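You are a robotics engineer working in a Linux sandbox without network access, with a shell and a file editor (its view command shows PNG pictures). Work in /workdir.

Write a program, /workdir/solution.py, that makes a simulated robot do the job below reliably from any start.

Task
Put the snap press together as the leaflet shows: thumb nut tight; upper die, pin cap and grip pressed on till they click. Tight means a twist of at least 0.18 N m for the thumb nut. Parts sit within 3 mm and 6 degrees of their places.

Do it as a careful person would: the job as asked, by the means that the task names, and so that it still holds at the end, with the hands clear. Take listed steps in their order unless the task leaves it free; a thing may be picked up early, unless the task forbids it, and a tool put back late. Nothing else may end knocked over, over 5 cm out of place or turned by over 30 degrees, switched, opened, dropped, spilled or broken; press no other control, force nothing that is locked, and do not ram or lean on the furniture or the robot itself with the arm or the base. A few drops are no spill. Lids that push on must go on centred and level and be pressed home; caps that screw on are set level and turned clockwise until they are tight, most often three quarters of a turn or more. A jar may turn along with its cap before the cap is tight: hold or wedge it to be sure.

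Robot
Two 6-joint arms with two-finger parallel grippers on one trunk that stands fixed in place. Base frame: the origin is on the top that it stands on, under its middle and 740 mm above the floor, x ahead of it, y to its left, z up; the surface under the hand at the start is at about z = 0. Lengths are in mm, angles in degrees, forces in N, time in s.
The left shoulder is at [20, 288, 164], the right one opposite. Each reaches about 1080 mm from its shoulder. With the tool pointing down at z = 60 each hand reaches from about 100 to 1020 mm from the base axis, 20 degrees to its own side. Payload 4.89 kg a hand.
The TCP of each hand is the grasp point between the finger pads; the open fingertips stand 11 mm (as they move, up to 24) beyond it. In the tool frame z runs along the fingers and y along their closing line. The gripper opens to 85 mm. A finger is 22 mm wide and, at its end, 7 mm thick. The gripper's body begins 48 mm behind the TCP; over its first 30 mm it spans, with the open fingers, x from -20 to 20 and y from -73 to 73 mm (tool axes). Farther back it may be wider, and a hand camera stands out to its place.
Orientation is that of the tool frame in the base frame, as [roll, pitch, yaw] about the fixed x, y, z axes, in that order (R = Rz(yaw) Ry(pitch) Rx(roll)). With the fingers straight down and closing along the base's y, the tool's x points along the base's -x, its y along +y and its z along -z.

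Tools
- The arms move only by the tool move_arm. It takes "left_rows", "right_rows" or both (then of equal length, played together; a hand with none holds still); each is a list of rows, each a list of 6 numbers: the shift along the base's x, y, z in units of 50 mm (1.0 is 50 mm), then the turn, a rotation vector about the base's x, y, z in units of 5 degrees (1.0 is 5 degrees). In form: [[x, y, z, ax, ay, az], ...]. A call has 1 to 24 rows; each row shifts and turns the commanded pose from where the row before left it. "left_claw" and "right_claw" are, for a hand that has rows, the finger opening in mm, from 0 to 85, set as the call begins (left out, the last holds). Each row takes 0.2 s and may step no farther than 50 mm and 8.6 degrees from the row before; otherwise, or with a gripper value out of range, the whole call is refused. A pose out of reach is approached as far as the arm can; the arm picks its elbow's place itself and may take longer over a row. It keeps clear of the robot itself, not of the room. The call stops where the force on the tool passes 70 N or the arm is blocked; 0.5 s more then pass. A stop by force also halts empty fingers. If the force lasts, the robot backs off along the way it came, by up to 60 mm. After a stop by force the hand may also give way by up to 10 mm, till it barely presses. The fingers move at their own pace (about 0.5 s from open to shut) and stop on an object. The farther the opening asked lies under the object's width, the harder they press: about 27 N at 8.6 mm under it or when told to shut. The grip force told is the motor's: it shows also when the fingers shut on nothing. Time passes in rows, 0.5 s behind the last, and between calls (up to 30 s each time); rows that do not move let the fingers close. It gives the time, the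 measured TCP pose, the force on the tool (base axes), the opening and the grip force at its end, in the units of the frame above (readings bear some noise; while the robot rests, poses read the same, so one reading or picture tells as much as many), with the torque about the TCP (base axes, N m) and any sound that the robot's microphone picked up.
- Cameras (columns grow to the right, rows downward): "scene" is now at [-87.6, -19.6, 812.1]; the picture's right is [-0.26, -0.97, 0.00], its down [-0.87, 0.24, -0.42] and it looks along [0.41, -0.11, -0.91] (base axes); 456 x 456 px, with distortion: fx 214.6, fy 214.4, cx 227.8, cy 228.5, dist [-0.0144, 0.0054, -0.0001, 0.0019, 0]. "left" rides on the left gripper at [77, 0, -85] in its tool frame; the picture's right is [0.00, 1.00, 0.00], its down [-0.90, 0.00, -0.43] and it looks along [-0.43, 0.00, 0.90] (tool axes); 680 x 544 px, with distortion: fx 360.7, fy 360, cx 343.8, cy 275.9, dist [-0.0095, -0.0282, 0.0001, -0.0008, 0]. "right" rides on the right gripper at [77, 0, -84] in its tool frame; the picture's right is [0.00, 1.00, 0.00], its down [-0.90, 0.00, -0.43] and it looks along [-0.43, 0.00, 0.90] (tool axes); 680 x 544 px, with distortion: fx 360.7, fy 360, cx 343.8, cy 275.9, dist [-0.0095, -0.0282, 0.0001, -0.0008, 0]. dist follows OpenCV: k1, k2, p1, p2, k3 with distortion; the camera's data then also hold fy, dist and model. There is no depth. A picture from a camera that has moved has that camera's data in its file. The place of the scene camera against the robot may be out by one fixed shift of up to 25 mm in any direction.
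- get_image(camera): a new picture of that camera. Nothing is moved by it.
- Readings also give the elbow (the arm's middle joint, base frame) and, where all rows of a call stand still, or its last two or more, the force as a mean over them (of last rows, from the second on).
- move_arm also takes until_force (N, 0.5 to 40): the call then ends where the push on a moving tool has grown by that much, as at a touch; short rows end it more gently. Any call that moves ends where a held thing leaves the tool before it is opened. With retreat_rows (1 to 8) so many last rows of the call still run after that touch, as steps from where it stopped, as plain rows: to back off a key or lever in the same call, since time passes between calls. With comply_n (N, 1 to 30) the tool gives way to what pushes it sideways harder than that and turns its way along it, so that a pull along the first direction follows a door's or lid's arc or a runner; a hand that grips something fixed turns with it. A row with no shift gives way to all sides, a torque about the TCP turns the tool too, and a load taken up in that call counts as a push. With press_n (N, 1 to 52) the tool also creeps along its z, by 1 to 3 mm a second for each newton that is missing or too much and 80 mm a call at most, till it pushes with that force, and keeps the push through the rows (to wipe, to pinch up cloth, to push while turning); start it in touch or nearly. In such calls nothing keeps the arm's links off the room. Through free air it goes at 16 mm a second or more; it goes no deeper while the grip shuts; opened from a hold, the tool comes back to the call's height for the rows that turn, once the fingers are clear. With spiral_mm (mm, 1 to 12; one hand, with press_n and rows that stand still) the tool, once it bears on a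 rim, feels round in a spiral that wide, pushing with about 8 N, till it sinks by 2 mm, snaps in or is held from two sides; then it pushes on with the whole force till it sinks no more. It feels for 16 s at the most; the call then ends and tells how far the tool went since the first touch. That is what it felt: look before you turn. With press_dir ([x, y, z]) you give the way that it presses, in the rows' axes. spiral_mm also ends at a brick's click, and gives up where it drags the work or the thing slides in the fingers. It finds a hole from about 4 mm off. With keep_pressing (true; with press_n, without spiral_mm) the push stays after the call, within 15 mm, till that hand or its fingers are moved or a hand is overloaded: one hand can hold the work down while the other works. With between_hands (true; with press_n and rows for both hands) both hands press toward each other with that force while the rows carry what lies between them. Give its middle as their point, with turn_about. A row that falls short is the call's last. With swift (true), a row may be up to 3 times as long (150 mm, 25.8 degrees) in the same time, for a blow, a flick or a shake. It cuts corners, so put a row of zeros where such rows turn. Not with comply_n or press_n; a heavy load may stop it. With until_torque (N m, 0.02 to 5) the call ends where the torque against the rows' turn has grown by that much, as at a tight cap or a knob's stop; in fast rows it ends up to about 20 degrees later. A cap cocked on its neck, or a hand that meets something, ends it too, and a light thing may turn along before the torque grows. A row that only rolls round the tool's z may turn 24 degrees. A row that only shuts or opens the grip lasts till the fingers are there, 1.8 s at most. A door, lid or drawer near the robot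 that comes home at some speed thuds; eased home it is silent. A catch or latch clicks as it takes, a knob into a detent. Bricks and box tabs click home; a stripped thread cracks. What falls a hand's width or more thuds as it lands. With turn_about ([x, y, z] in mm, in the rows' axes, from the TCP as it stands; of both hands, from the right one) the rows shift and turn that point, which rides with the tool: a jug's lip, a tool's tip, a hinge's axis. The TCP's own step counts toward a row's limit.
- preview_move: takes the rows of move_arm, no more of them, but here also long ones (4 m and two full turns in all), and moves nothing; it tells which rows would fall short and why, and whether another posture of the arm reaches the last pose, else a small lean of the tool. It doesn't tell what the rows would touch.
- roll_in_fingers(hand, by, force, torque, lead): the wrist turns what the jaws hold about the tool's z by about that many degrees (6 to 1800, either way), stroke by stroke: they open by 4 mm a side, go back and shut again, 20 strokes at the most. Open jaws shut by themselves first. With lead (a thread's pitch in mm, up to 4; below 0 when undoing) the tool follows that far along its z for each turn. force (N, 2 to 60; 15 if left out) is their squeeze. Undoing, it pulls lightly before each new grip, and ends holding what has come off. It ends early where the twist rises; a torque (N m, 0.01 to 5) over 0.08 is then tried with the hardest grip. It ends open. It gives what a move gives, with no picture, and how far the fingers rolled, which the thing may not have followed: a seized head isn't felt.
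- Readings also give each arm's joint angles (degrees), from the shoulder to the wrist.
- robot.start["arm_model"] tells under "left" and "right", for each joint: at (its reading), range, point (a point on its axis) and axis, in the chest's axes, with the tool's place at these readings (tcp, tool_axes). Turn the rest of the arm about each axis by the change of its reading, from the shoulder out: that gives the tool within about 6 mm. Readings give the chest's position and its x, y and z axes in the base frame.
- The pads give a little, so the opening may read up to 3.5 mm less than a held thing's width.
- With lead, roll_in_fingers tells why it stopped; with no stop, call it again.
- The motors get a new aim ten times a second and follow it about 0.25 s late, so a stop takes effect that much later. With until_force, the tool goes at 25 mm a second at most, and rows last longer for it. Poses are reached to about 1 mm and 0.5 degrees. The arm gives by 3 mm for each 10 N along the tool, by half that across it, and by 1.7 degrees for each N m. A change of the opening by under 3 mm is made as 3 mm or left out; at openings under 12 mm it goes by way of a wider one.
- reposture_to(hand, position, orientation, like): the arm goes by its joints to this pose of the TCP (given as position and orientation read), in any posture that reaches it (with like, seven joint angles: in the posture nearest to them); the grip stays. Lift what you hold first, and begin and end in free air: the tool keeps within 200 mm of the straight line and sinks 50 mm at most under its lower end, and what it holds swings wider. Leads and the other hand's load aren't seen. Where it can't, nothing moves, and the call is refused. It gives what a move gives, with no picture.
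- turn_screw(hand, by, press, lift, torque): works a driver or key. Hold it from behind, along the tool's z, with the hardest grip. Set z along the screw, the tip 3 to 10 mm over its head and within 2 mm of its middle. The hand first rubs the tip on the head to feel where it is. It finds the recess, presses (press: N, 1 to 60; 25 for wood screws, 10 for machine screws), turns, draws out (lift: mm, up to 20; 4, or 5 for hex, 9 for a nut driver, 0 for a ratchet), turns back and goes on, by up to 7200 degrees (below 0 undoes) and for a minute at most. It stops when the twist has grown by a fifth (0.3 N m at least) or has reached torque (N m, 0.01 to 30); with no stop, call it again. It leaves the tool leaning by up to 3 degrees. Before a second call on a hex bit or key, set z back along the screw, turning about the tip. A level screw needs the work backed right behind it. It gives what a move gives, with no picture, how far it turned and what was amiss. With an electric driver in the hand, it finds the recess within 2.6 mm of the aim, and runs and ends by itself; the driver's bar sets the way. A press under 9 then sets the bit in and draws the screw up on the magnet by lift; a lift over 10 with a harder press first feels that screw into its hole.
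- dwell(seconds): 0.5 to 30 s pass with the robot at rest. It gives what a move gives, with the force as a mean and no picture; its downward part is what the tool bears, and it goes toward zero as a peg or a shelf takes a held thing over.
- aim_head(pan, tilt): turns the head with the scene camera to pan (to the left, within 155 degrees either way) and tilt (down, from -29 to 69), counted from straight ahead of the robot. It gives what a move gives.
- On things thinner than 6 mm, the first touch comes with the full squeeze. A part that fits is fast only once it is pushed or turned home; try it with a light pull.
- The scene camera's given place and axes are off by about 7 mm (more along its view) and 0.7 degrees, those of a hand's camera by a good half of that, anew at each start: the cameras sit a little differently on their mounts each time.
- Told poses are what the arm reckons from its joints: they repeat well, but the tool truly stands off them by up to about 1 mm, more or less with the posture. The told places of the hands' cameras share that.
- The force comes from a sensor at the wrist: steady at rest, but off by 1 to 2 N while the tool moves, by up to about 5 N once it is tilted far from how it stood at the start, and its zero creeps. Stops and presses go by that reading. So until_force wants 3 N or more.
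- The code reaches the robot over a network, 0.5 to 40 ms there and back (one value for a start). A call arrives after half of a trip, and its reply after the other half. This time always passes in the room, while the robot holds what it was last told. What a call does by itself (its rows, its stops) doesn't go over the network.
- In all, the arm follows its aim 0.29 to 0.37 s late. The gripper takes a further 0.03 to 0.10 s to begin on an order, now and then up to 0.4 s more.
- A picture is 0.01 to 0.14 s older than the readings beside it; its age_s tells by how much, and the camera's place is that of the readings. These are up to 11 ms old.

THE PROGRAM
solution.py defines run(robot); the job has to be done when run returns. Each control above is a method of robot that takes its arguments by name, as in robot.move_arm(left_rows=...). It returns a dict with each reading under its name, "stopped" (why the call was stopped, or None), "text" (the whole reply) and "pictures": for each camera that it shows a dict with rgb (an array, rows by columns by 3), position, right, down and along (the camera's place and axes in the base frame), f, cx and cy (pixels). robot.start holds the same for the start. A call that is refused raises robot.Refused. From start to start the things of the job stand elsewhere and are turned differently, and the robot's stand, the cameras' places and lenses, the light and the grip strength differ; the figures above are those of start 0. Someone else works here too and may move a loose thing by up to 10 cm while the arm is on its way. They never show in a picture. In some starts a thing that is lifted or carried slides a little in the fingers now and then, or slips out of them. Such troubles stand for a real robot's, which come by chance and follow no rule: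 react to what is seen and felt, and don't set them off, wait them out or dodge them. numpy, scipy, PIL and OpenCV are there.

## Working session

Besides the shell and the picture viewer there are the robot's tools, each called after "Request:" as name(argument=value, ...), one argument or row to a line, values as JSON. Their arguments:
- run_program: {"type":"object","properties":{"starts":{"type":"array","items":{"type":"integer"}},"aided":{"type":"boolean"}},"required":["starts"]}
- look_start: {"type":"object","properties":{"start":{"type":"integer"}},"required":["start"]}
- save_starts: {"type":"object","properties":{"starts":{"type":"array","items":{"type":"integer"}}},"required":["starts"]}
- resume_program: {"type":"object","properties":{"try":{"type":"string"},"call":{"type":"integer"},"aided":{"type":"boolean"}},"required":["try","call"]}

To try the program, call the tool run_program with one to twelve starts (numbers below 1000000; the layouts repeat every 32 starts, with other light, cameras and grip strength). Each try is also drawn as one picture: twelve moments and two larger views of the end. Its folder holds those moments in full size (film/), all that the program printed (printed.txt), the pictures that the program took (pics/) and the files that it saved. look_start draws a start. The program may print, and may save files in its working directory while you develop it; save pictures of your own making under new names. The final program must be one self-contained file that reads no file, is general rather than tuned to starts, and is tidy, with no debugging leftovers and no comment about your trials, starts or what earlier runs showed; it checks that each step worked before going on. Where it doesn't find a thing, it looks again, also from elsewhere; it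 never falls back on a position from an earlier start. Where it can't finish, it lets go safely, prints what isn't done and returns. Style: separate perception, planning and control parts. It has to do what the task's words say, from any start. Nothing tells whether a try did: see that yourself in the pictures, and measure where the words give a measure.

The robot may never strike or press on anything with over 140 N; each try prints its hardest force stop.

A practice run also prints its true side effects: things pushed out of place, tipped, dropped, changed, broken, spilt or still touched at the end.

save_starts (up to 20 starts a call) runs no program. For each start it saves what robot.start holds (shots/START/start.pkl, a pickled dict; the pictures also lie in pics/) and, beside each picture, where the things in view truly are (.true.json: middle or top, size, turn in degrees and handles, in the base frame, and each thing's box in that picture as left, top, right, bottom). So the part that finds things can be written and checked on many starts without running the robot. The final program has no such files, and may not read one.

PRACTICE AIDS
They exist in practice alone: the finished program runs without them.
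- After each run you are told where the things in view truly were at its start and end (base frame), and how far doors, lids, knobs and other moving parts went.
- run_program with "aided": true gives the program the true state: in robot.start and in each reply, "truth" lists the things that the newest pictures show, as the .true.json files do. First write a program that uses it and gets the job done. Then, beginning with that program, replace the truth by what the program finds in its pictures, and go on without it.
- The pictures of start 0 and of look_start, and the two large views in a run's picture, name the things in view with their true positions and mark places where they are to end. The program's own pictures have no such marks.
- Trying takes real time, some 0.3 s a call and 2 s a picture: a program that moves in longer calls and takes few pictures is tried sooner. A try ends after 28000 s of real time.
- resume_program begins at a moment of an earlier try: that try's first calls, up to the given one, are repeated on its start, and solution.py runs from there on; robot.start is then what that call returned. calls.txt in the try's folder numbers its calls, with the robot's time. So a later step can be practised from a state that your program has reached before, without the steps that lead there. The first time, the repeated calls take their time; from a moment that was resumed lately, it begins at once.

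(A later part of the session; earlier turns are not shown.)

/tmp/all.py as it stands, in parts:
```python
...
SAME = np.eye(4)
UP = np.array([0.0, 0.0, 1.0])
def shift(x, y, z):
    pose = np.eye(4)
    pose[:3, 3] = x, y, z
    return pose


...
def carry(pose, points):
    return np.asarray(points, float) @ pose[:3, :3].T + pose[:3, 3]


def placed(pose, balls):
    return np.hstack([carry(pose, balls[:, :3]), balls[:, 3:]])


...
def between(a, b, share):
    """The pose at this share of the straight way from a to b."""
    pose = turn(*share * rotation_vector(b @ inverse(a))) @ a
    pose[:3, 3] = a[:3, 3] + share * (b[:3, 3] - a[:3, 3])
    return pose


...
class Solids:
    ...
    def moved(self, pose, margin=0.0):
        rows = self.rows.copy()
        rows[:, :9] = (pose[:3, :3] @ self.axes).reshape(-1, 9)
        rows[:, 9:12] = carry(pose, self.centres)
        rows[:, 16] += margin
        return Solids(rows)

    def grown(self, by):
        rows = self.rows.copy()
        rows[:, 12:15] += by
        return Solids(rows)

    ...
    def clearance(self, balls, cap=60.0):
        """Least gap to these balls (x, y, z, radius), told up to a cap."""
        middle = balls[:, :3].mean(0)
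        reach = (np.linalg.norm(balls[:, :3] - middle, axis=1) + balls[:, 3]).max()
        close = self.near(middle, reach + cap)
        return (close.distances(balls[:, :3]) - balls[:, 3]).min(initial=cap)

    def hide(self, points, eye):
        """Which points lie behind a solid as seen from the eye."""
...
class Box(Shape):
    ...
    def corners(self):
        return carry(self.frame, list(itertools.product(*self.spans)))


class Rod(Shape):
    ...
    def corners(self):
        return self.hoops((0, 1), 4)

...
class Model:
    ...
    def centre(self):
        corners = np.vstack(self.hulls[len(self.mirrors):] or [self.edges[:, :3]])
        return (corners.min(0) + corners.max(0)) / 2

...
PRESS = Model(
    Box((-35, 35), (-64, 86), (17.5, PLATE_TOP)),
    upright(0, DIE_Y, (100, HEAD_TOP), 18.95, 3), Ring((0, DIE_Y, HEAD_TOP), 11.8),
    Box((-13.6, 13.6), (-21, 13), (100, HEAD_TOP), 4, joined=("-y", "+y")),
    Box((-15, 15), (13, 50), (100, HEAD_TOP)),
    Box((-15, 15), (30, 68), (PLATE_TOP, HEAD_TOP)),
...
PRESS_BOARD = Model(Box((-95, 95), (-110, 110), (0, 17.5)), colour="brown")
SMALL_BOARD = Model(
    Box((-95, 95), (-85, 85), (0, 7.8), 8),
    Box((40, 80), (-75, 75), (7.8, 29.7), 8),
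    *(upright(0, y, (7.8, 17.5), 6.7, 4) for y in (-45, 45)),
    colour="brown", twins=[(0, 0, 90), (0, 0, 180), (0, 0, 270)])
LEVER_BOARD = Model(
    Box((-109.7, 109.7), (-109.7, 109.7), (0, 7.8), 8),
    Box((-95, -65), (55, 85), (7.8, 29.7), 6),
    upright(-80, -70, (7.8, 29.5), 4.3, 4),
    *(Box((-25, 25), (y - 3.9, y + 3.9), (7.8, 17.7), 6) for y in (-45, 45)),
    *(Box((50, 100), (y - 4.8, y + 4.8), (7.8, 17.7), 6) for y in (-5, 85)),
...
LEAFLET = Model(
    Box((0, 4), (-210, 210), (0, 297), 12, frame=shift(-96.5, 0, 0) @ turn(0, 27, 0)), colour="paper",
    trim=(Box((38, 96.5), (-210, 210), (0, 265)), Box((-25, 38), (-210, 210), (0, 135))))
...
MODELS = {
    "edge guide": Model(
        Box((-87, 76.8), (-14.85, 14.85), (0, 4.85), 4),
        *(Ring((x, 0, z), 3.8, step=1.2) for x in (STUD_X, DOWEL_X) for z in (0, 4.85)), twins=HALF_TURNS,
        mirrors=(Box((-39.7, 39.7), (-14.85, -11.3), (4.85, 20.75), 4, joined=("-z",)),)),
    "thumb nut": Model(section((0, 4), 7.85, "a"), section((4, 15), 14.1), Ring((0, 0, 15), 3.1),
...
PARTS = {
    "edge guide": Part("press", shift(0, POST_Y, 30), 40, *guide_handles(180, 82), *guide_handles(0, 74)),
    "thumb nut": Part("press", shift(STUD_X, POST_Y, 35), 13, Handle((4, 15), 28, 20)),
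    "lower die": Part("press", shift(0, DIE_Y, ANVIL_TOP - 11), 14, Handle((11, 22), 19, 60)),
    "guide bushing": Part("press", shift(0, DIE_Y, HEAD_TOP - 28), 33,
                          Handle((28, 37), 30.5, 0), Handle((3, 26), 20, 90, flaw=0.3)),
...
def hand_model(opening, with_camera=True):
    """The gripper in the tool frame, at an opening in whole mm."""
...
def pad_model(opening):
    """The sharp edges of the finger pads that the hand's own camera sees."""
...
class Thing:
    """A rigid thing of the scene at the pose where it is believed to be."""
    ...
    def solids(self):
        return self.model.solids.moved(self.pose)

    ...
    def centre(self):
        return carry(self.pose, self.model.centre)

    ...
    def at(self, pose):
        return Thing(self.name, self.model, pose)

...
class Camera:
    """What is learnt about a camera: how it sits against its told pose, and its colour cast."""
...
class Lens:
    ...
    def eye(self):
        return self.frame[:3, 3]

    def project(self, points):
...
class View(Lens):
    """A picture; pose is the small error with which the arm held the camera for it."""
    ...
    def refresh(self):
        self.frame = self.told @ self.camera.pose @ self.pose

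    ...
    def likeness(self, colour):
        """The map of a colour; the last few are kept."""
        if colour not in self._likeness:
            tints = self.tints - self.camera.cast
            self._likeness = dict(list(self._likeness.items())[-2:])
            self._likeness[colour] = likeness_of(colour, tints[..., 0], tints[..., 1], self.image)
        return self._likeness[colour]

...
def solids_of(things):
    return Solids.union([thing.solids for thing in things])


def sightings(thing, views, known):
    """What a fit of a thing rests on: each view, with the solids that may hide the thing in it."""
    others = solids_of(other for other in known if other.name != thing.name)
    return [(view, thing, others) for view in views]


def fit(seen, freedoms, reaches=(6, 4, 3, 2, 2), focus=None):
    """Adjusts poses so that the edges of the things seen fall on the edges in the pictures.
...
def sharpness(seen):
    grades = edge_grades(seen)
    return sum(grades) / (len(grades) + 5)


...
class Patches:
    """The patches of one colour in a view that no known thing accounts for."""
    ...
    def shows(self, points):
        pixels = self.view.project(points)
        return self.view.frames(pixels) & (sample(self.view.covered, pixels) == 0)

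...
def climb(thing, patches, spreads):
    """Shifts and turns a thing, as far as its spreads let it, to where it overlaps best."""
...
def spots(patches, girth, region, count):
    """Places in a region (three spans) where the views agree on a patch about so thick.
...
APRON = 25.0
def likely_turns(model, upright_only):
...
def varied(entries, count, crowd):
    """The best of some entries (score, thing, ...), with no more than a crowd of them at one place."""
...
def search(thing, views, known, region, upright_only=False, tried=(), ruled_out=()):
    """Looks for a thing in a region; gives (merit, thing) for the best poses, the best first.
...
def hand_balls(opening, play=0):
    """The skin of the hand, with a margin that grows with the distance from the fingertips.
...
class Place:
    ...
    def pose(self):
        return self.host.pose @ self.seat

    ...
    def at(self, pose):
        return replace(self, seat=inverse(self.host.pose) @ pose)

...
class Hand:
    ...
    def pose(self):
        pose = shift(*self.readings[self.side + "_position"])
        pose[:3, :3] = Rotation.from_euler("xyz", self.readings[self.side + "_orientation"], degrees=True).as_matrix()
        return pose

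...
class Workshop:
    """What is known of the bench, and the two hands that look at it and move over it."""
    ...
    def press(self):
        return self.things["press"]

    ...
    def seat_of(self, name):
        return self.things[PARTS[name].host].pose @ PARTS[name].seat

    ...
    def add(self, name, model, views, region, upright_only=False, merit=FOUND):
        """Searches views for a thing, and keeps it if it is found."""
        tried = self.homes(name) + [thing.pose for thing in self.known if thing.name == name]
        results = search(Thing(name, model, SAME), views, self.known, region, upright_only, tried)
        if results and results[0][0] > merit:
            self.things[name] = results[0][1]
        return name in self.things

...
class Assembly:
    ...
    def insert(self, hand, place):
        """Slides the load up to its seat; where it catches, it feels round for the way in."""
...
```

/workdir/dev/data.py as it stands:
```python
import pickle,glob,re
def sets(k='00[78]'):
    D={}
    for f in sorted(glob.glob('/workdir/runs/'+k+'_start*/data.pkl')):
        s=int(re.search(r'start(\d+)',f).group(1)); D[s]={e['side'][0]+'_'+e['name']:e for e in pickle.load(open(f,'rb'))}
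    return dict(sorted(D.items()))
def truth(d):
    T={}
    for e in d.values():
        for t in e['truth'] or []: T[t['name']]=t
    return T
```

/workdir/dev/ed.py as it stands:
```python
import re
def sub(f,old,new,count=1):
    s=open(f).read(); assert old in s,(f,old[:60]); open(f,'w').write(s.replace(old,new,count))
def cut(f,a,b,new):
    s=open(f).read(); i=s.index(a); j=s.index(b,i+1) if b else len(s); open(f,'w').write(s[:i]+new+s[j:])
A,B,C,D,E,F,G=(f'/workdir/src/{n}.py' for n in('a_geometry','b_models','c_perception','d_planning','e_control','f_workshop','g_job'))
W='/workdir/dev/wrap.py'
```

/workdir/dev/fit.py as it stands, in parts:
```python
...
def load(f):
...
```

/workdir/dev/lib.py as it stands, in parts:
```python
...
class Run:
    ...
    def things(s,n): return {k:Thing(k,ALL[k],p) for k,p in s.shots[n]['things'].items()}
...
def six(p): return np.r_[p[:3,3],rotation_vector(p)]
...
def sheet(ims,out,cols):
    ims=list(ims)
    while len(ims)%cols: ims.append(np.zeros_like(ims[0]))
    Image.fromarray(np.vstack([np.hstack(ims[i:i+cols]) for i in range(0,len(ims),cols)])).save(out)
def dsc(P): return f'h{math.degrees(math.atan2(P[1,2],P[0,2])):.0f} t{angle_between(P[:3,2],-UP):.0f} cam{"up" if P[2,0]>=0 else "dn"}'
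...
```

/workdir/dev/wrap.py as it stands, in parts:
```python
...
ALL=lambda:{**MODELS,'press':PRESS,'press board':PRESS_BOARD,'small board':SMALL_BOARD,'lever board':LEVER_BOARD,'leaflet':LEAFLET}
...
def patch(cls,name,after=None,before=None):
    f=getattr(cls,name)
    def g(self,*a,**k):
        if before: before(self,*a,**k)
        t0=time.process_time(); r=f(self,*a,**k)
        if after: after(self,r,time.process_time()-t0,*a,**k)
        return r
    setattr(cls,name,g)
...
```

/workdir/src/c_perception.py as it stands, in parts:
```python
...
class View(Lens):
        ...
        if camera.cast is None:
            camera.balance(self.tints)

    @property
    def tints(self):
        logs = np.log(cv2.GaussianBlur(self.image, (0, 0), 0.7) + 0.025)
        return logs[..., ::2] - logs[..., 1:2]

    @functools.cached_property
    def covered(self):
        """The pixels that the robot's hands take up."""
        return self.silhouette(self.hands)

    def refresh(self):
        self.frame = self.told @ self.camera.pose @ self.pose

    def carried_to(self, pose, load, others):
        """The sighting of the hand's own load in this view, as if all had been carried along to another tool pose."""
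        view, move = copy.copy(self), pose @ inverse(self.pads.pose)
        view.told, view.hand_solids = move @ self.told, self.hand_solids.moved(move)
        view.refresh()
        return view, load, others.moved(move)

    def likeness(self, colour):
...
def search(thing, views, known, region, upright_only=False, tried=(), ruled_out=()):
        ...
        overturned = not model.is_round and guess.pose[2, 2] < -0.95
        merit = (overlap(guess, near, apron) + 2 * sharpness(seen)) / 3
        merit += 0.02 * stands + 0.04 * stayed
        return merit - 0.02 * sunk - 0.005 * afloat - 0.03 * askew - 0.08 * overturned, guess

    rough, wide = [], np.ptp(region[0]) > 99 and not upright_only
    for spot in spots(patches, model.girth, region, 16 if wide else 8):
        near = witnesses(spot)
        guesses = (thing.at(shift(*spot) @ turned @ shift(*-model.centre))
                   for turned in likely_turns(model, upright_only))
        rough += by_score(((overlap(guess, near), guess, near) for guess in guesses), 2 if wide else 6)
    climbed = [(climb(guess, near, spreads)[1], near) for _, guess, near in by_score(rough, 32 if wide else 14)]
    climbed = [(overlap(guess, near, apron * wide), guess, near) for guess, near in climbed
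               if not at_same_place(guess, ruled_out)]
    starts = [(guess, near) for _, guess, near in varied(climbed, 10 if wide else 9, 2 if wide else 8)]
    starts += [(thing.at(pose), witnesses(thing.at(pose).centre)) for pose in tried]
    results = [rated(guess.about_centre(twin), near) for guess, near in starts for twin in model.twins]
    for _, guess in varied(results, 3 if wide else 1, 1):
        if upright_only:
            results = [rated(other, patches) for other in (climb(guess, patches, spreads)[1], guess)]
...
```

View /tmp/o.png

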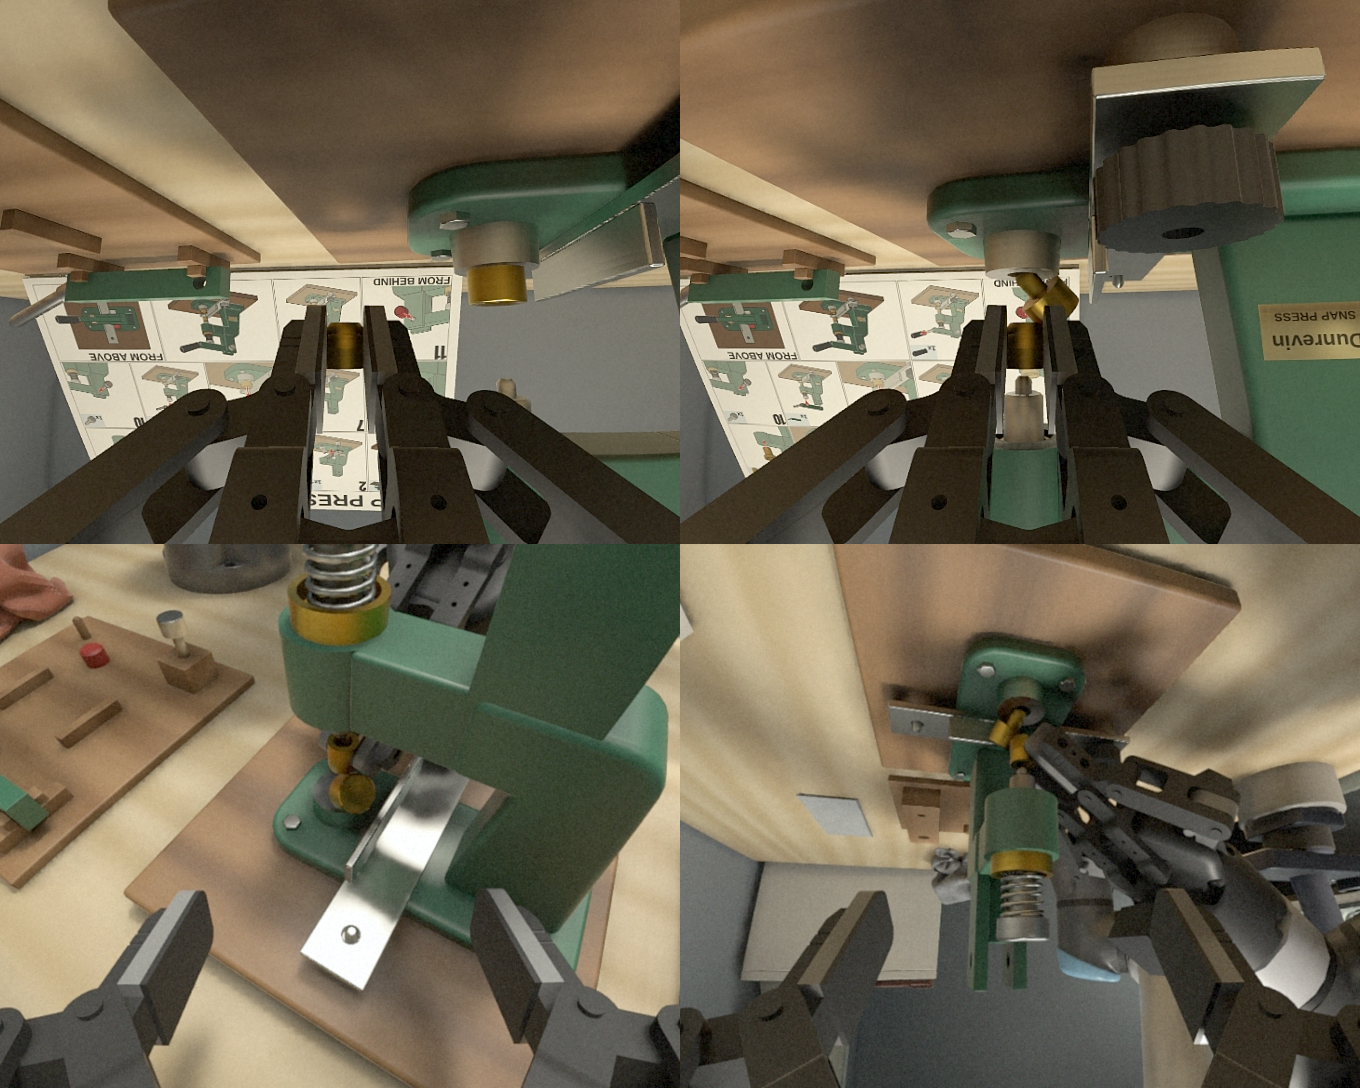

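```bash
cd /workdir && cat > /tmp/t142.py <<'E'
import sys; sys.path.insert(0,'/workdir/dev')
from lib import *
import json
def tool_of(f):
    j=json.load(open(f)); R=np.column_stack([j['right'],j['down'],j['along']]); C=np.column_stack([[0,1,0],[-.9026,0,-.4305],[-.4305,0,.9026]])
    P=np.eye(4); P[:3,:3]=R@C.T; P[:3,3]=np.array(j['position'])-P[:3,:3]@[77,0,-84.5]; return P
Y={300:30,301:-120,302:30,303:30,304:30,305:-70,306:30,307:30,308:30,309:-120,310:30,311:30,312:-70,313:30,314:30,315:-20,316:-20,317:-70,318:30,319:30}
for d in sorted(glob.glob('/workdir/runs/05[45]_*')):
    s=int(d[-3:]); y0=Y[s]; fs=sorted(glob.glob(d+'/pics/*.json'),key=lambda f:int(os.path.basename(f).split('_')[0]))
    T=[tool_of(f) if 'scene' not in f else SAME for f in fs]
    die=MODELS['lower die'].solids.moved(shift(329,y0-35,32))
    for k,P in enumerate(T):
        tip=carry(P,(0,0,18))
        if np.linalg.norm(tip-(329,y0-35,69))<14 and k>50:
            A=T[k-1]; g=[die.clearance(placed(between(A,P,u),hand_balls(14))) for u in np.linspace(0,1,40)]
            print(s,os.path.basename(fs[k]),dsc(P),'way',(P-A)[:3,3],'gap end %.1f min %.1f'%(g[-1],min(g)),'low',placed(P,hand_balls(14))[hand_balls(14)[:,2]>0][:,2].min().round(1)); break
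E
OMP_NUM_THREADS=1 python3 /tmp/t142.py
```

```text
300 600_right.json h20 t49 camdn way [31.98 12.26 -0.31] gap end 2.1 min 2.1 low 52.1
301 635_left.json h-160 t55 camup way [-89.02 -33.78  -0.3 ] gap end 0.4 min 0.4 low 52.8
302 607_left.json h-21 t54 camdn way [ 99.3  -38.22  -0.46] gap end 1.6 min 1.6 low 52.9
303 608_right.json h141 t49 camdn way [-30.86  25.36   0.4 ] gap end -0.2 min -0.2 low 54.5
304 612_right.json h109 t50 camdn way [-0.6  39.7  -0.09] gap end -0.2 min -0.2 low 53.8
305 658_left.json h-160 t55 camup way [-85.21  -0.2   -0.5 ] gap end 4.1 min 4.1 low 52.7
306 653_right.json h110 t51 camdn way [ 0.2  40.21 -0.59] gap end -0.1 min -0.1 low 54.4
307 678_right.json h130 t50 camdn way [-24.8   30.18  -0.55] gap end 1.4 min 1.4 low 54.2
308 659_right.json h140 t50 camdn way [-23.12  19.26  -0.32] gap end -0.3 min -0.3 low 52.1
309 634_right.json h110 t50 camdn way [ 0.09 40.25 -0.  ] gap end 0.4 min 0.4 low 54.1
310 644_right.json h130 t55 camdn way [-41.3  48.8  -0.6] gap end 2.4 min 2.4 low 52.6
311 639_right.json h110 t50 camdn way [ 0.31 39.7  -0.49] gap end 3.3 min 3.3 low 54.1
312 685_right.json h-9 t55 camdn way [-0.81 54.96  0.47] gap end 1.9 min -0.2 low 53.8
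313 602_left.json h-170 t55 camup way [-82.61 -16.03  -0.61] gap end 1.9 min 1.9 low 51.8
314 652_right.json h110 t55 camdn way [ 0.15 29.4  -0.1 ] gap end 4.3 min 4.3 low 53.3
315 649_right.json h130 t50 camdn way [-25.    30.3   -0.68] gap end 3.3 min 3.3 low 54.8
316 642_right.json h130 t50 camdn way [-25.2   31.11   0.47] gap end 5.0 min 5.0 low 54.3
317 425_left.json h109 t60 camup way [-18.17  49.66 -14.22] gap end 5.8 min 5.8 low 60.7
318 662_left.json h-19 t58 camdn way [ 41.71 -14.09 -13.24] gap end 0.6 min 0.6 low 51.9
319 617_left.json h-160 t55 camdn way [-85.71  -0.22   0.02] gap end 0.7 min 0.7 low 51.7
```

```bash
cd /workdir && cat > /tmp/fin.py <<'E'
import sys; sys.path.insert(0,'/workdir/dev')
from lib import *
import json
def tool_of(j):
    R=np.column_stack([j['right'],j['down'],j['along']]); C=np.column_stack([[0,1,0],[-.9026,0,-.4305],[-.4305,0,.9026]])
    P=np.eye(4); P[:3,:3]=Rotation.from_matrix(R@C.T).as_matrix(); P[:3,3]=np.array(j['position'])-P[:3,:3]@[77,0,-84.5]; return P
class Fin:
    def __init__(s,run):
        s.fs={int(os.path.basename(f).split('_')[0]):f for f in glob.glob(f'/workdir/runs/{run}/pics/*.png') if not os.path.basename(f).startswith('000')}
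        s.cams={'left':Camera(),'right':Camera()}; s.ns=sorted(s.fs)
        for n in s.ns[:2]: s.view(n)
    def view(s,n,opening=85):
        f=s.fs[n]; j=json.load(open(f[:-4]+'.json')); side='left' if 'left' in f else 'right'; P=tool_of(j)
        v=View(dict(j,rgb=np.array(Image.open(f).convert('RGB'))),s.cams[side],[Thing(side,hand_model(opening,False),P)],Thing('pads',pad_model(opening),P)); v.n=n; v.side=side; return v
    def calibrate(s,y0):
        V=[s.view(n) for n in s.ns[:12]]; close=V[4:7]+V[9:12]; press=Thing('press',PRESS,shift(330,y0,0)); ok=calibrate(press,close,[press,Thing('press board',PRESS_BOARD,press.pose)]); return ok,press,V
E
cat > /tmp/t143.py <<'E'
exec(open('/tmp/fin.py').read())
F=Fin('055_start314'); ok,press,V0=F.calibrate(30); print(ok,six(press.pose)); print([(n,F.fs[n][-9:-4]) for n in F.ns if 780<n<1010])
pt=np.array([536,49,7.]); ims=[]
for n in (819,827,831,866,874,878):
    v=F.view(n); u=v.project(pt); row=[]
    for im in (v.image**.7,v.likeness('grey'),v.likeness('bench'),v.likeness('wire')):
        if im.ndim==2: im=np.dstack([im]*3)
        M=np.array([[2.,0,100-2*u[0]],[0,2,100-2*u[1]]]); row.append(cv2.warpAffine((255*im).astype(np.uint8),M,(200,200)))
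    ims.append(np.vstack(row))
sheet(ims,'/tmp/o.png',6)
E
OMP_NUM_THREADS=1 python3 /tmp/t143.py
```

```text
True [329.94  29.81   0.     0.    -0.     0.05]
[(793, '_left'), (798, 'right'), (802, 'right'), (807, 'right'), (812, 'right'), (819, 'right'), (823, 'right'), (827, 'right'), (831, 'right'), (835, 'right'), (839, 'right'), (844, 'right'), (848, 'right'), (852, 'right'), (856, '_left'), (860, '_left'), (866, '_left'), (870, '_left'), (874, '_left'), (878, '_left'), (882, '_left'), (886, '_left'), (890, '_left'), (897, '_left'), (901, 'right'), (905, 'right'), (912, 'right'), (916, 'right'), (920, 'right'), (927, 'right'), (933, 'right'), (937, 'right'), (941, 'right'), (945, 'right'), (949, 'right'), (954, '_left'), (958, '_left'), (964, '_left'), (968, '_left'), (972, '_left'), (976, '_left'), (980, '_left'), (984, 'right'), (988, 'right'), (997, '_left'), (1001, '_left'), (1005, '_left'), (1009, '_left')]
```

View /tmp/o.png

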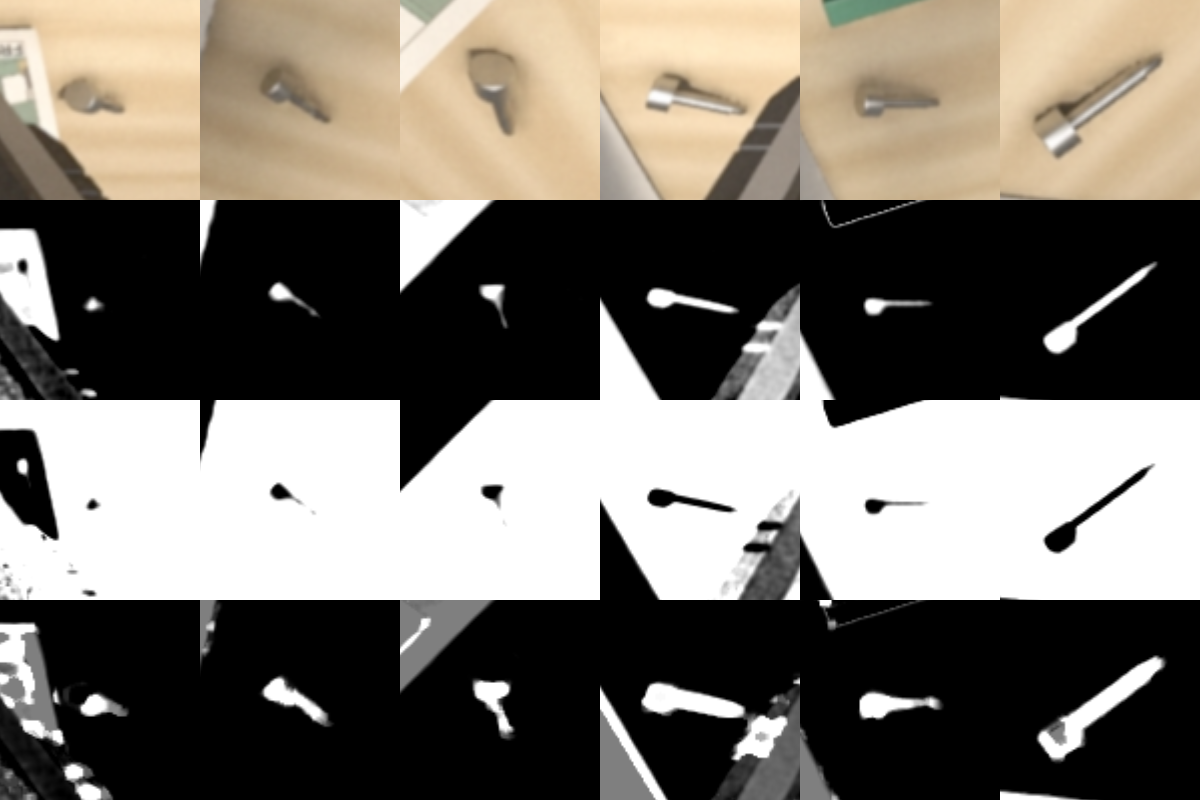

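```bash
cd /workdir && cat > /tmp/t144.py <<'E'
exec(open('/tmp/fin.py').read())
F=Fin('055_start314'); ok,press,V0=F.calibrate(30)
s=Workshop.__new__(Workshop); s.things={'press':press,'press board':Thing('press board',PRESS_BOARD,press.pose)}; s.hands={}; s.mounted=[]
for v in V0: v.refresh()
for name, model, ahead in (("leaflet", LEAFLET, (450, 650)), ("small board", SMALL_BOARD, (220, 460)),("lever board", LEVER_BOARD, (220, 460))):
    s.add(name, model, V0, (ahead, (30 - 420, 30 + 420), (model.centre[2],) * 2), True, 0.48)
for n in list(PARTS)[:8]: s.things[n]=Thing(n,MODELS[n],s.seat_of(n))
pickle.dump(({n:t.pose for n,t in s.things.items()},{d:(c.pose,c.cast) for d,c in F.cams.items()}),open('/tmp/s314.pkl','wb'))
print({n:t.centre for n,t in s.things.items()})
E
cat > /tmp/t145.py <<'E'
exec(open('/tmp/fin.py').read())
F=Fin('055_start314'); T,C=pickle.load(open('/tmp/s314.pkl','rb'))
for d in C: F.cams[d].pose,F.cams[d].cast=C[d]
known=[Thing(n,ALL[n],p) for n,p in T.items()]; pt=np.array([536,49,7.])
R=[F.view(n) for n in (819,823,827,831,835)]; L=[F.view(n) for n in (866,870,874,878,882)]
for v in R+L: print(v.n,v.eye,v.frame[:3,2])
pin=Thing('pivot pin',MODELS['pivot pin'],SAME); region=(0,720),(-610,670),(8,44)
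for V in (R,R+L):
    patches=[Patches(v,'grey',known) for v in V]
    S=spots(patches,pin.model.girth,region,200); print([k for k,q in enumerate(S) if np.linalg.norm((q-pt)[:2])<30]); print(np.array(S[:24]).round().tolist())
    t0=time.time(); res=search(pin,V,known,region); print(time.time()-t0,[(round(m,2),t.centre.round().tolist()) for m,t in varied(res,6,1)])
    res=search(pin,V,known,((500,570),(10,90),(8,44))); print([(round(m,2),t.centre.round().tolist()) for m,t in varied(res,2,1)])
E
export OMP_NUM_THREADS=1; time python3 /tmp/t144.py; time python3 /tmp/t145.py
```

```text
{'press': array([329.93,  40.81, 106.65]), 'press board': array([329.94,  29.81,   8.75]), 'leaflet': array([ 548.64, -225.91,  131.41]), 'small board': array([325.66, 278.75,  14.85]), 'lever board': array([ 340.22, -245.32,   14.85]), 'edge guide': array([324.84,  34.81,  32.43]), 'thumb nut': array([259.94,  34.75,  42.5 ]), 'lower die': array([330.08,  -5.19,  43.45]), 'guide bushing': array([329.97,  -5.19, 120.5 ]), 'return spring': array([329.97,  -5.19, 147.1 ]), 'ram': array([330.06,  -5.19, 125.  ]), 'upper die': array([330.11,  -5.19,  78.  ]), 'press lever': array([329.96,  14.81, 180.6 ])}
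819 [ 165.81 -259.36  292.64] [ 0.65 -0.   -0.76]
823 [ 321.64 -113.15  305.72] [-0.   -0.58 -0.82]
827 [245.48  -9.19 350.48] [ 0.48  0.17 -0.86]
831 [ 303.94 -158.16  258.6 ] [ 0.16  0.85 -0.5 ]
835 [442.18 -56.54 301.9 ] [-0.54  0.46 -0.7 ]
866 [218.25 306.36 316.84] [ 0.51  0.01 -0.86]
870 [334.74 172.27 305.95] [-0.01  0.58 -0.81]
874 [242.85  56.62 351.03] [ 0.48 -0.16 -0.86]
878 [292.58 215.26 258.73] [ 0.16 -0.86 -0.49]
882 [435.26 124.38 302.57] [-0.54 -0.47 -0.7 ]
[14, 27, 55, 77, 193]
[[291.0, -403.0, 20.0], [471.0, 409.0, 8.0], [471.0, 268.0, 14.0], [714.0, 472.0, 26.0], [291.0, -412.0, 8.0], [582.0, 667.0, 20.0], [474.0, 418.0, 8.0], [522.0, 271.0, 8.0], [300.0, 493.0, 14.0], [705.0, 454.0, 32.0], [0.0, 394.0, 20.0], [720.0, 196.0, 20.0], [285.0, -397.0, 20.0], [303.0, -19.0, 32.0], [534.0, 40.0, 8.0], [576.0, 655.0, 26.0], [81.0, 469.0, 44.0], [696.0, 100.0, 38.0], [471.0, 400.0, 8.0], [468.0, 259.0, 20.0], [300.0, 481.0, 20.0], [402.0, 607.0, 44.0], [399.0, -610.0, 20.0], [561.0, -610.0, 20.0]]
5.626380920410156 [(np.float64(0.34), [583.0, 678.0, 11.0]), (np.float64(0.29), [289.0, -399.0, 18.0]), (np.float64(0.29), [307.0, -20.0, 42.0]), (np.float64(0.13), [525.0, 276.0, 4.0]), (np.float64(-0.11), [474.0, 423.0, 2.0])]
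[(np.float64(0.2), [535.0, 44.0, 16.0]), (np.float64(-0.27), [552.0, 50.0, -11.0])]
[7, 33, 101, 185]
[[288.0, -403.0, 20.0], [471.0, 274.0, 8.0], [474.0, 418.0, 8.0], [288.0, -412.0, 14.0], [105.0, -376.0, 26.0], [300.0, 496.0, 14.0], [522.0, 274.0, 8.0], [528.0, 34.0, 14.0], [687.0, -1.0, 44.0], [3.0, -43.0, 44.0], [471.0, 409.0, 8.0], [696.0, 658.0, 26.0], [696.0, 100.0, 38.0], [105.0, 376.0, 26.0], [705.0, 454.0, 32.0], [288.0, -394.0, 20.0], [213.0, 520.0, 8.0], [99.0, -385.0, 20.0], [720.0, 241.0, 20.0], [516.0, 670.0, 20.0], [696.0, -1.0, 38.0], [195.0, -514.0, 44.0], [183.0, -610.0, 14.0], [357.0, 481.0, 8.0]]
7.90930962562561 [(np.float64(0.28), [281.0, -397.0, 21.0]), (np.float64(0.27), [698.0, 667.0, 19.0]), (np.float64(0.23), [94.0, 390.0, 29.0]), (np.float64(0.22), [112.0, 367.0, 34.0]), (np.float64(0.22), [110.0, -367.0, 33.0]), (np.float64(0.16), [101.0, -395.0, 12.0])]
[(np.float64(0.43), [536.0, 49.0, 8.0]), (np.float64(-0.71), [532.0, 40.0, -22.0])]
real	0m22.272s
user	0m22.060s
sys	0m0.187s

real	0m25.248s
user	0m25.208s
sys	0m0.608s
```

```bash
cd /workdir && cat > /tmp/t146.py <<'E'
exec(open('/tmp/fin.py').read())
F=Fin('055_start314'); T,C=pickle.load(open('/tmp/s314.pkl','rb'))
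for d in C: F.cams[d].pose,F.cams[d].cast=C[d]
known=[Thing(n,ALL[n],p) for n,p in T.items()]; pt=np.array([536,49,7.])
R=[F.view(n) for n in (819,823,827,831,835)]; L=[F.view(n) for n in (866,870,874,878,882)]
pin=Thing('pivot pin',MODELS['pivot pin'],SAME); region=(0,720),(-610,670),(8,44)
V=R+L; patches=[Patches(v,'grey',known) for v in V]; blockers=solids_of(known).grown(-3); model=pin.model; spreads=(10,10,10,20,20,0)
def witnesses(point):
    clear = [patch for patch in patches if patch.shows(point[None, None]).all() and (not blockers.hide(point[None] + 5 * UP, patch.view.eye).all())]
    return sorted(clear, key=lambda patch: np.linalg.norm(patch.view.eye - point))[:4] or patches
for spot in spots(patches,model.girth,region,16):
    near=witnesses(spot); gs=(pin.at(shift(*spot) @ turned @ shift(*-model.centre)) for turned in likely_turns(model, False))
    out=[]
    for o,g in by_score(((overlap(g,near),g) for g in gs),2):
        o2,g=climb(g,near,spreads); o3=overlap(g,near,APRON); c=g.centre
        seen=sightings(g,[p.view for p in near],known); fit(seen,[(g,spreads)],(8,5,4,3,2))
        out.append(f'{o:.2f} {o2:.2f} {o3:.2f} {c.round()} -> {overlap(g,near,APRON):.2f} {sharpness(seen):.2f} {g.centre.round()} {g.pose[:3,2].round(1)}')
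    print(spot,[p.view.n for p in near],*out,sep='\n      ')
E
export OMP_NUM_THREADS=1; time python3 /tmp/t146.py
```

```text
[ 288.   -403.16   20.  ]
      [819, 823, 882, 878]
      0.50 0.57 0.43 [ 285. -402.   17.] -> 0.42 0.19 [ 286. -402.   18.] [-0.5  0.9  0.2]
      0.50 0.58 0.38 [ 293. -411.   11.] -> 0.37 0.22 [ 294. -413.   13.] [-0.4  0.8  0.5]
[471.   274.31   8.  ]
      [870, 866, 835, 874]
      0.46 0.48 0.20 [474. 281.   3.] -> 0.20 0.28 [476. 285.  -5.] [ 0.5  0.8 -0.5]
      0.45 0.47 0.20 [471. 277.   7.] -> 0.19 0.23 [466. 277.  11.] [-0.3  0.1  0.9]
[474.  418.2   8. ]
      [870, 866, 835, 827]
      0.47 0.50 0.25 [475. 420.   4.] -> 0.24 0.25 [470. 421.   6.] [ 0.6  0.4 -0.7]
      0.46 0.49 0.24 [474. 418.   3.] -> 0.23 0.30 [475. 422.  -1.] [-0.  -0.9  0.4]
[ 288.   -412.15   14.  ]
      [819, 823, 882, 878]
      0.52 0.57 0.45 [ 282. -398.   16.] -> 0.42 0.21 [ 281. -397.   21.] [-0.4  0.9  0. ]
      0.49 0.54 0.35 [ 288. -417.    7.] -> 0.30 0.31 [ 292. -421.    5.] [0.  0.8 0.6]
[ 105.   -376.18   26.  ]
      [823, 882, 878]
      0.37 0.44 0.29 [ 111. -364.   33.] -> 0.28 0.23 [ 110. -367.   33.] [-0.2 -0.9 -0.4]
      0.37 0.45 0.32 [ 101. -396.   10.] -> 0.30 0.24 [ 101. -395.   12.] [0.1 0.7 0.7]
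[300.   496.14  14.  ]
      [866, 870, 835, 831]
      0.43 0.44 0.17 [300. 495.  15.] -> 0.17 0.20 [302. 499.  13.] [-0.1 -0.1  1. ]
      0.42 0.44 0.16 [298. 491.  19.] -> 0.14 0.20 [301. 491.  14.] [ 0.2  0.9 -0.5]
[522.   274.31   8.  ]
      [870, 866, 835, 874]
      0.48 0.51 0.25 [533. 277.  -2.] -> 0.25 0.27 [535. 279.  -7.] [-0.7 -0.2  0.6]
      0.47 0.52 0.25 [533. 280.  -5.] -> 0.25 0.26 [535. 279.  -5.] [-0.8 -0.2  0.6]
[528.   34.5  14. ]
      [831, 878, 827, 874]
      0.25 0.29 0.28 [534.  41.   9.] -> 0.23 0.34 [535.  41.   6.] [ 0.5  0.3 -0.8]
      0.24 0.29 0.29 [532.  41.   9.] -> 0.23 0.32 [536.  42.   6.] [ 0.5  0.4 -0.7]
[687.    -1.48  44.  ]
      [827, 874]
      0.43 0.44 0.22 [692.   6.  42.] -> 0.21 0.28 [692.   8.  41.] [ 0.6  0.7 -0.2]
      0.42 0.44 0.22 [691.  -1.  48.] -> 0.19 0.14 [689.  -3.  47.] [-0.6 -0.1  0.8]
[  3.   -43.44  44.  ]
      [835, 882]
      0.43 0.45 0.23 [  1. -45.  41.] -> 0.22 0.36 [  3. -45.  44.] [0.5 0.4 0.8]
      0.43 0.47 0.26 [ 11. -39.  45.] -> 0.25 0.34 [ 16. -39.  47.] [0.9 0.5 0.3]
[471.  409.2   8. ]
      [870, 866, 835, 827]
      0.47 0.48 0.22 [471. 408.   8.] -> 0.22 0.31 [473. 412.   4.] [ 0.1 -1.   0.2]
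      0.45 0.53 0.25 [473. 404.   3.] -> 0.24 0.34 [472. 405.   4.] [0.2 1.  0. ]
[696.   658.01  26.  ]
      [870, 831]
      0.43 0.44 0.28 [696. 664.  24.] -> 0.25 0.30 [698. 669.  18.] [-0.   0.9 -0.4]
      0.42 0.45 0.29 [693. 658.  27.] -> 0.25 0.33 [698. 667.  19.] [ 0.1  0.9 -0.4]
[696.   100.44  38.  ]
      [831, 874, 827]
      0.42 0.44 0.20 [696. 100.  38.] -> 0.19 0.22 [700. 102.  36.] [-0.6 -0.5  0.6]
      0.41 0.43 0.20 [698.  99.  46.] -> 0.19 0.10 [694. 103.  46.] [-0.5 -0.2  0.9]
[105.   376.23  26.  ]
      [870, 835, 831]
      0.39 0.44 0.30 [ 99. 386.  16.] -> 0.21 0.27 [ 98. 388.  27.] [ 0.5 -0.8  0.4]
      0.37 0.48 0.32 [110. 365.  34.] -> 0.29 0.23 [112. 367.  34.] [-0.3  0.8 -0.5]
[705.   454.17  32.  ]
      [870, 866, 827, 831]
      0.42 0.43 0.25 [702. 456.  34.] -> 0.23 0.25 [719. 471.  20.] [-0.6  0.6  0.5]
      0.42 0.44 0.24 [706. 458.  32.] -> 0.26 0.32 [725. 473.  16.] [0.3 1.  0. ]
[ 288.   -394.17   20.  ]
      [819, 823, 882, 878]
      0.50 0.56 0.44 [ 286. -397.   20.] -> 0.42 0.19 [ 288. -400.   16.] [-0.6  0.8  0.2]
      0.48 0.56 0.47 [ 284. -396.   20.] -> 0.45 0.18 [ 285. -396.   20.] [-0.6  0.8  0. ]
real	0m10.605s
user	0m10.335s
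sys	0m0.450s
```

```bash
cd /workdir && cat > /tmp/e2.py <<'E'
exec(open('/workdir/dev/ed.py').read())
sub(A,'''    @functools.cached_property
    def girth(self):''','''    @functools.cached_property
    def anchors(self):
        """Where its patch in a picture may have its middle: at the centre, or at a head that lies far from that."""
        head = max(self.hulls, key=lambda corners: np.ptp(corners[:, 0])).mean(0)
        return [self.centre] + [head] * bool(self.is_round and np.linalg.norm(head - self.centre) > self.girth * 0.9)

    @functools.cached_property
    def girth(self):''')
sub(C,'''        guesses = (thing.at(shift(*spot) @ turned @ shift(*-model.centre))
                   for turned in likely_turns(model, upright_only))
        rough += by_score(((overlap(guess, near), guess, near) for guess in guesses), 2 if wide else 6)
''','''        guesses = (thing.at(shift(*spot) @ turned @ shift(*-anchor))
                   for turned in likely_turns(model, upright_only) for anchor in model.anchors)
        rough += by_score(((overlap(guess, near), guess, near) for guess in guesses), 2 if wide else 6)
''')
E
python3 /tmp/e2.py; cat > /tmp/t147.py <<'E'
exec(open('/tmp/fin.py').read())
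print({n:[a.round(0).tolist() for a in m.anchors] for n,m in ALL.items()})
F=Fin('055_start314'); T,C=pickle.load(open('/tmp/s314.pkl','rb'))
for d in C: F.cams[d].pose,F.cams[d].cast=C[d]
known=[Thing(n,ALL[n],p) for n,p in T.items()]; pt=np.array([536,49,7.])
R=[F.view(n) for n in (819,823,827,831,835)]; L=[F.view(n) for n in (866,870,874,878,882)]
pin=Thing('pivot pin',MODELS['pivot pin'],SAME); region=(0,720),(-610,670),(8,44)
for V in (R,L,R+L):
    t0=time.time(); res=search(pin,V,known,region); print(round(time.time()-t0),[(round(float(m),2),t.centre.round().tolist()) for m,t in varied(res,6,1)])
V=[F.view(n) for n in (878,901)]
res=search(pin,V,known,((516,556),(29,69),(-4,20))); print([(round(m,2),t.centre.round().tolist(),t.pose[:3,2]) for m,t in res[:3]])
E
OMP_NUM_THREADS=1 python3 /tmp/t147.py
```

```text
{'edge guide': [[-5.0, 0.0, 2.0]], 'thumb nut': [[0.0, 0.0, 8.0]], 'lower die': [[0.0, 0.0, 11.0]], 'guide bushing': [[0.0, 0.0, 19.0]], 'return spring': [[0.0, 0.0, 13.0]], 'ram': [[0.0, 0.0, 45.0], [-0.0, 0.0, 84.0]], 'upper die': [[0.0, 0.0, 8.0]], 'press lever': [[0.0, -45.0, 0.0]], 'pivot pin': [[0.0, 0.0, 26.0], [-0.0, 0.0, 46.0]], 'pin cap': [[0.0, 0.0, 7.0]], 'lever grip': [[0.0, 0.0, 36.0]], 'press': [[0.0, 11.0, 107.0]], 'press board': [[0.0, 0.0, 9.0]], 'small board': [[0.0, 0.0, 15.0]], 'lever board': [[0.0, 0.0, 15.0]], 'leaflet': [[-27.0, 0.0, 131.0]]}
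8 [(0.34, [583.0, 678.0, 11.0]), (0.31, [281.0, -386.0, 19.0]), (0.29, [524.0, 293.0, 7.0]), (0.24, [493.0, 426.0, 2.0]), (0.23, [299.0, -416.0, 10.0]), (0.15, [308.0, -4.0, 10.0])]
7 [(0.49, [537.0, 48.0, 7.0]), (0.29, [270.0, -411.0, 8.0]), (0.26, [518.0, -37.0, 14.0]), (0.24, [508.0, 680.0, 14.0]), (0.14, [314.0, 111.0, 17.0]), (-0.09, [288.0, -377.0, 7.0])]
14 [(0.31, [274.0, -389.0, 21.0]), (0.27, [698.0, 667.0, 19.0]), (0.22, [107.0, 381.0, 21.0]), (0.2, [538.0, 48.0, 11.0]), (0.17, [101.0, -394.0, 13.0]), (0.1, [292.0, -421.0, 5.0])]
[(np.float64(0.48), [535.0, 49.0, 9.0], array([-0.5 , -0.85,  0.17])), (np.float64(0.48), [535.0, 49.0, 8.0], array([-0.49, -0.86,  0.16])), (np.float64(0.48), [535.0, 49.0, 9.0], array([-0.5 , -0.85,  0.17]))]
```

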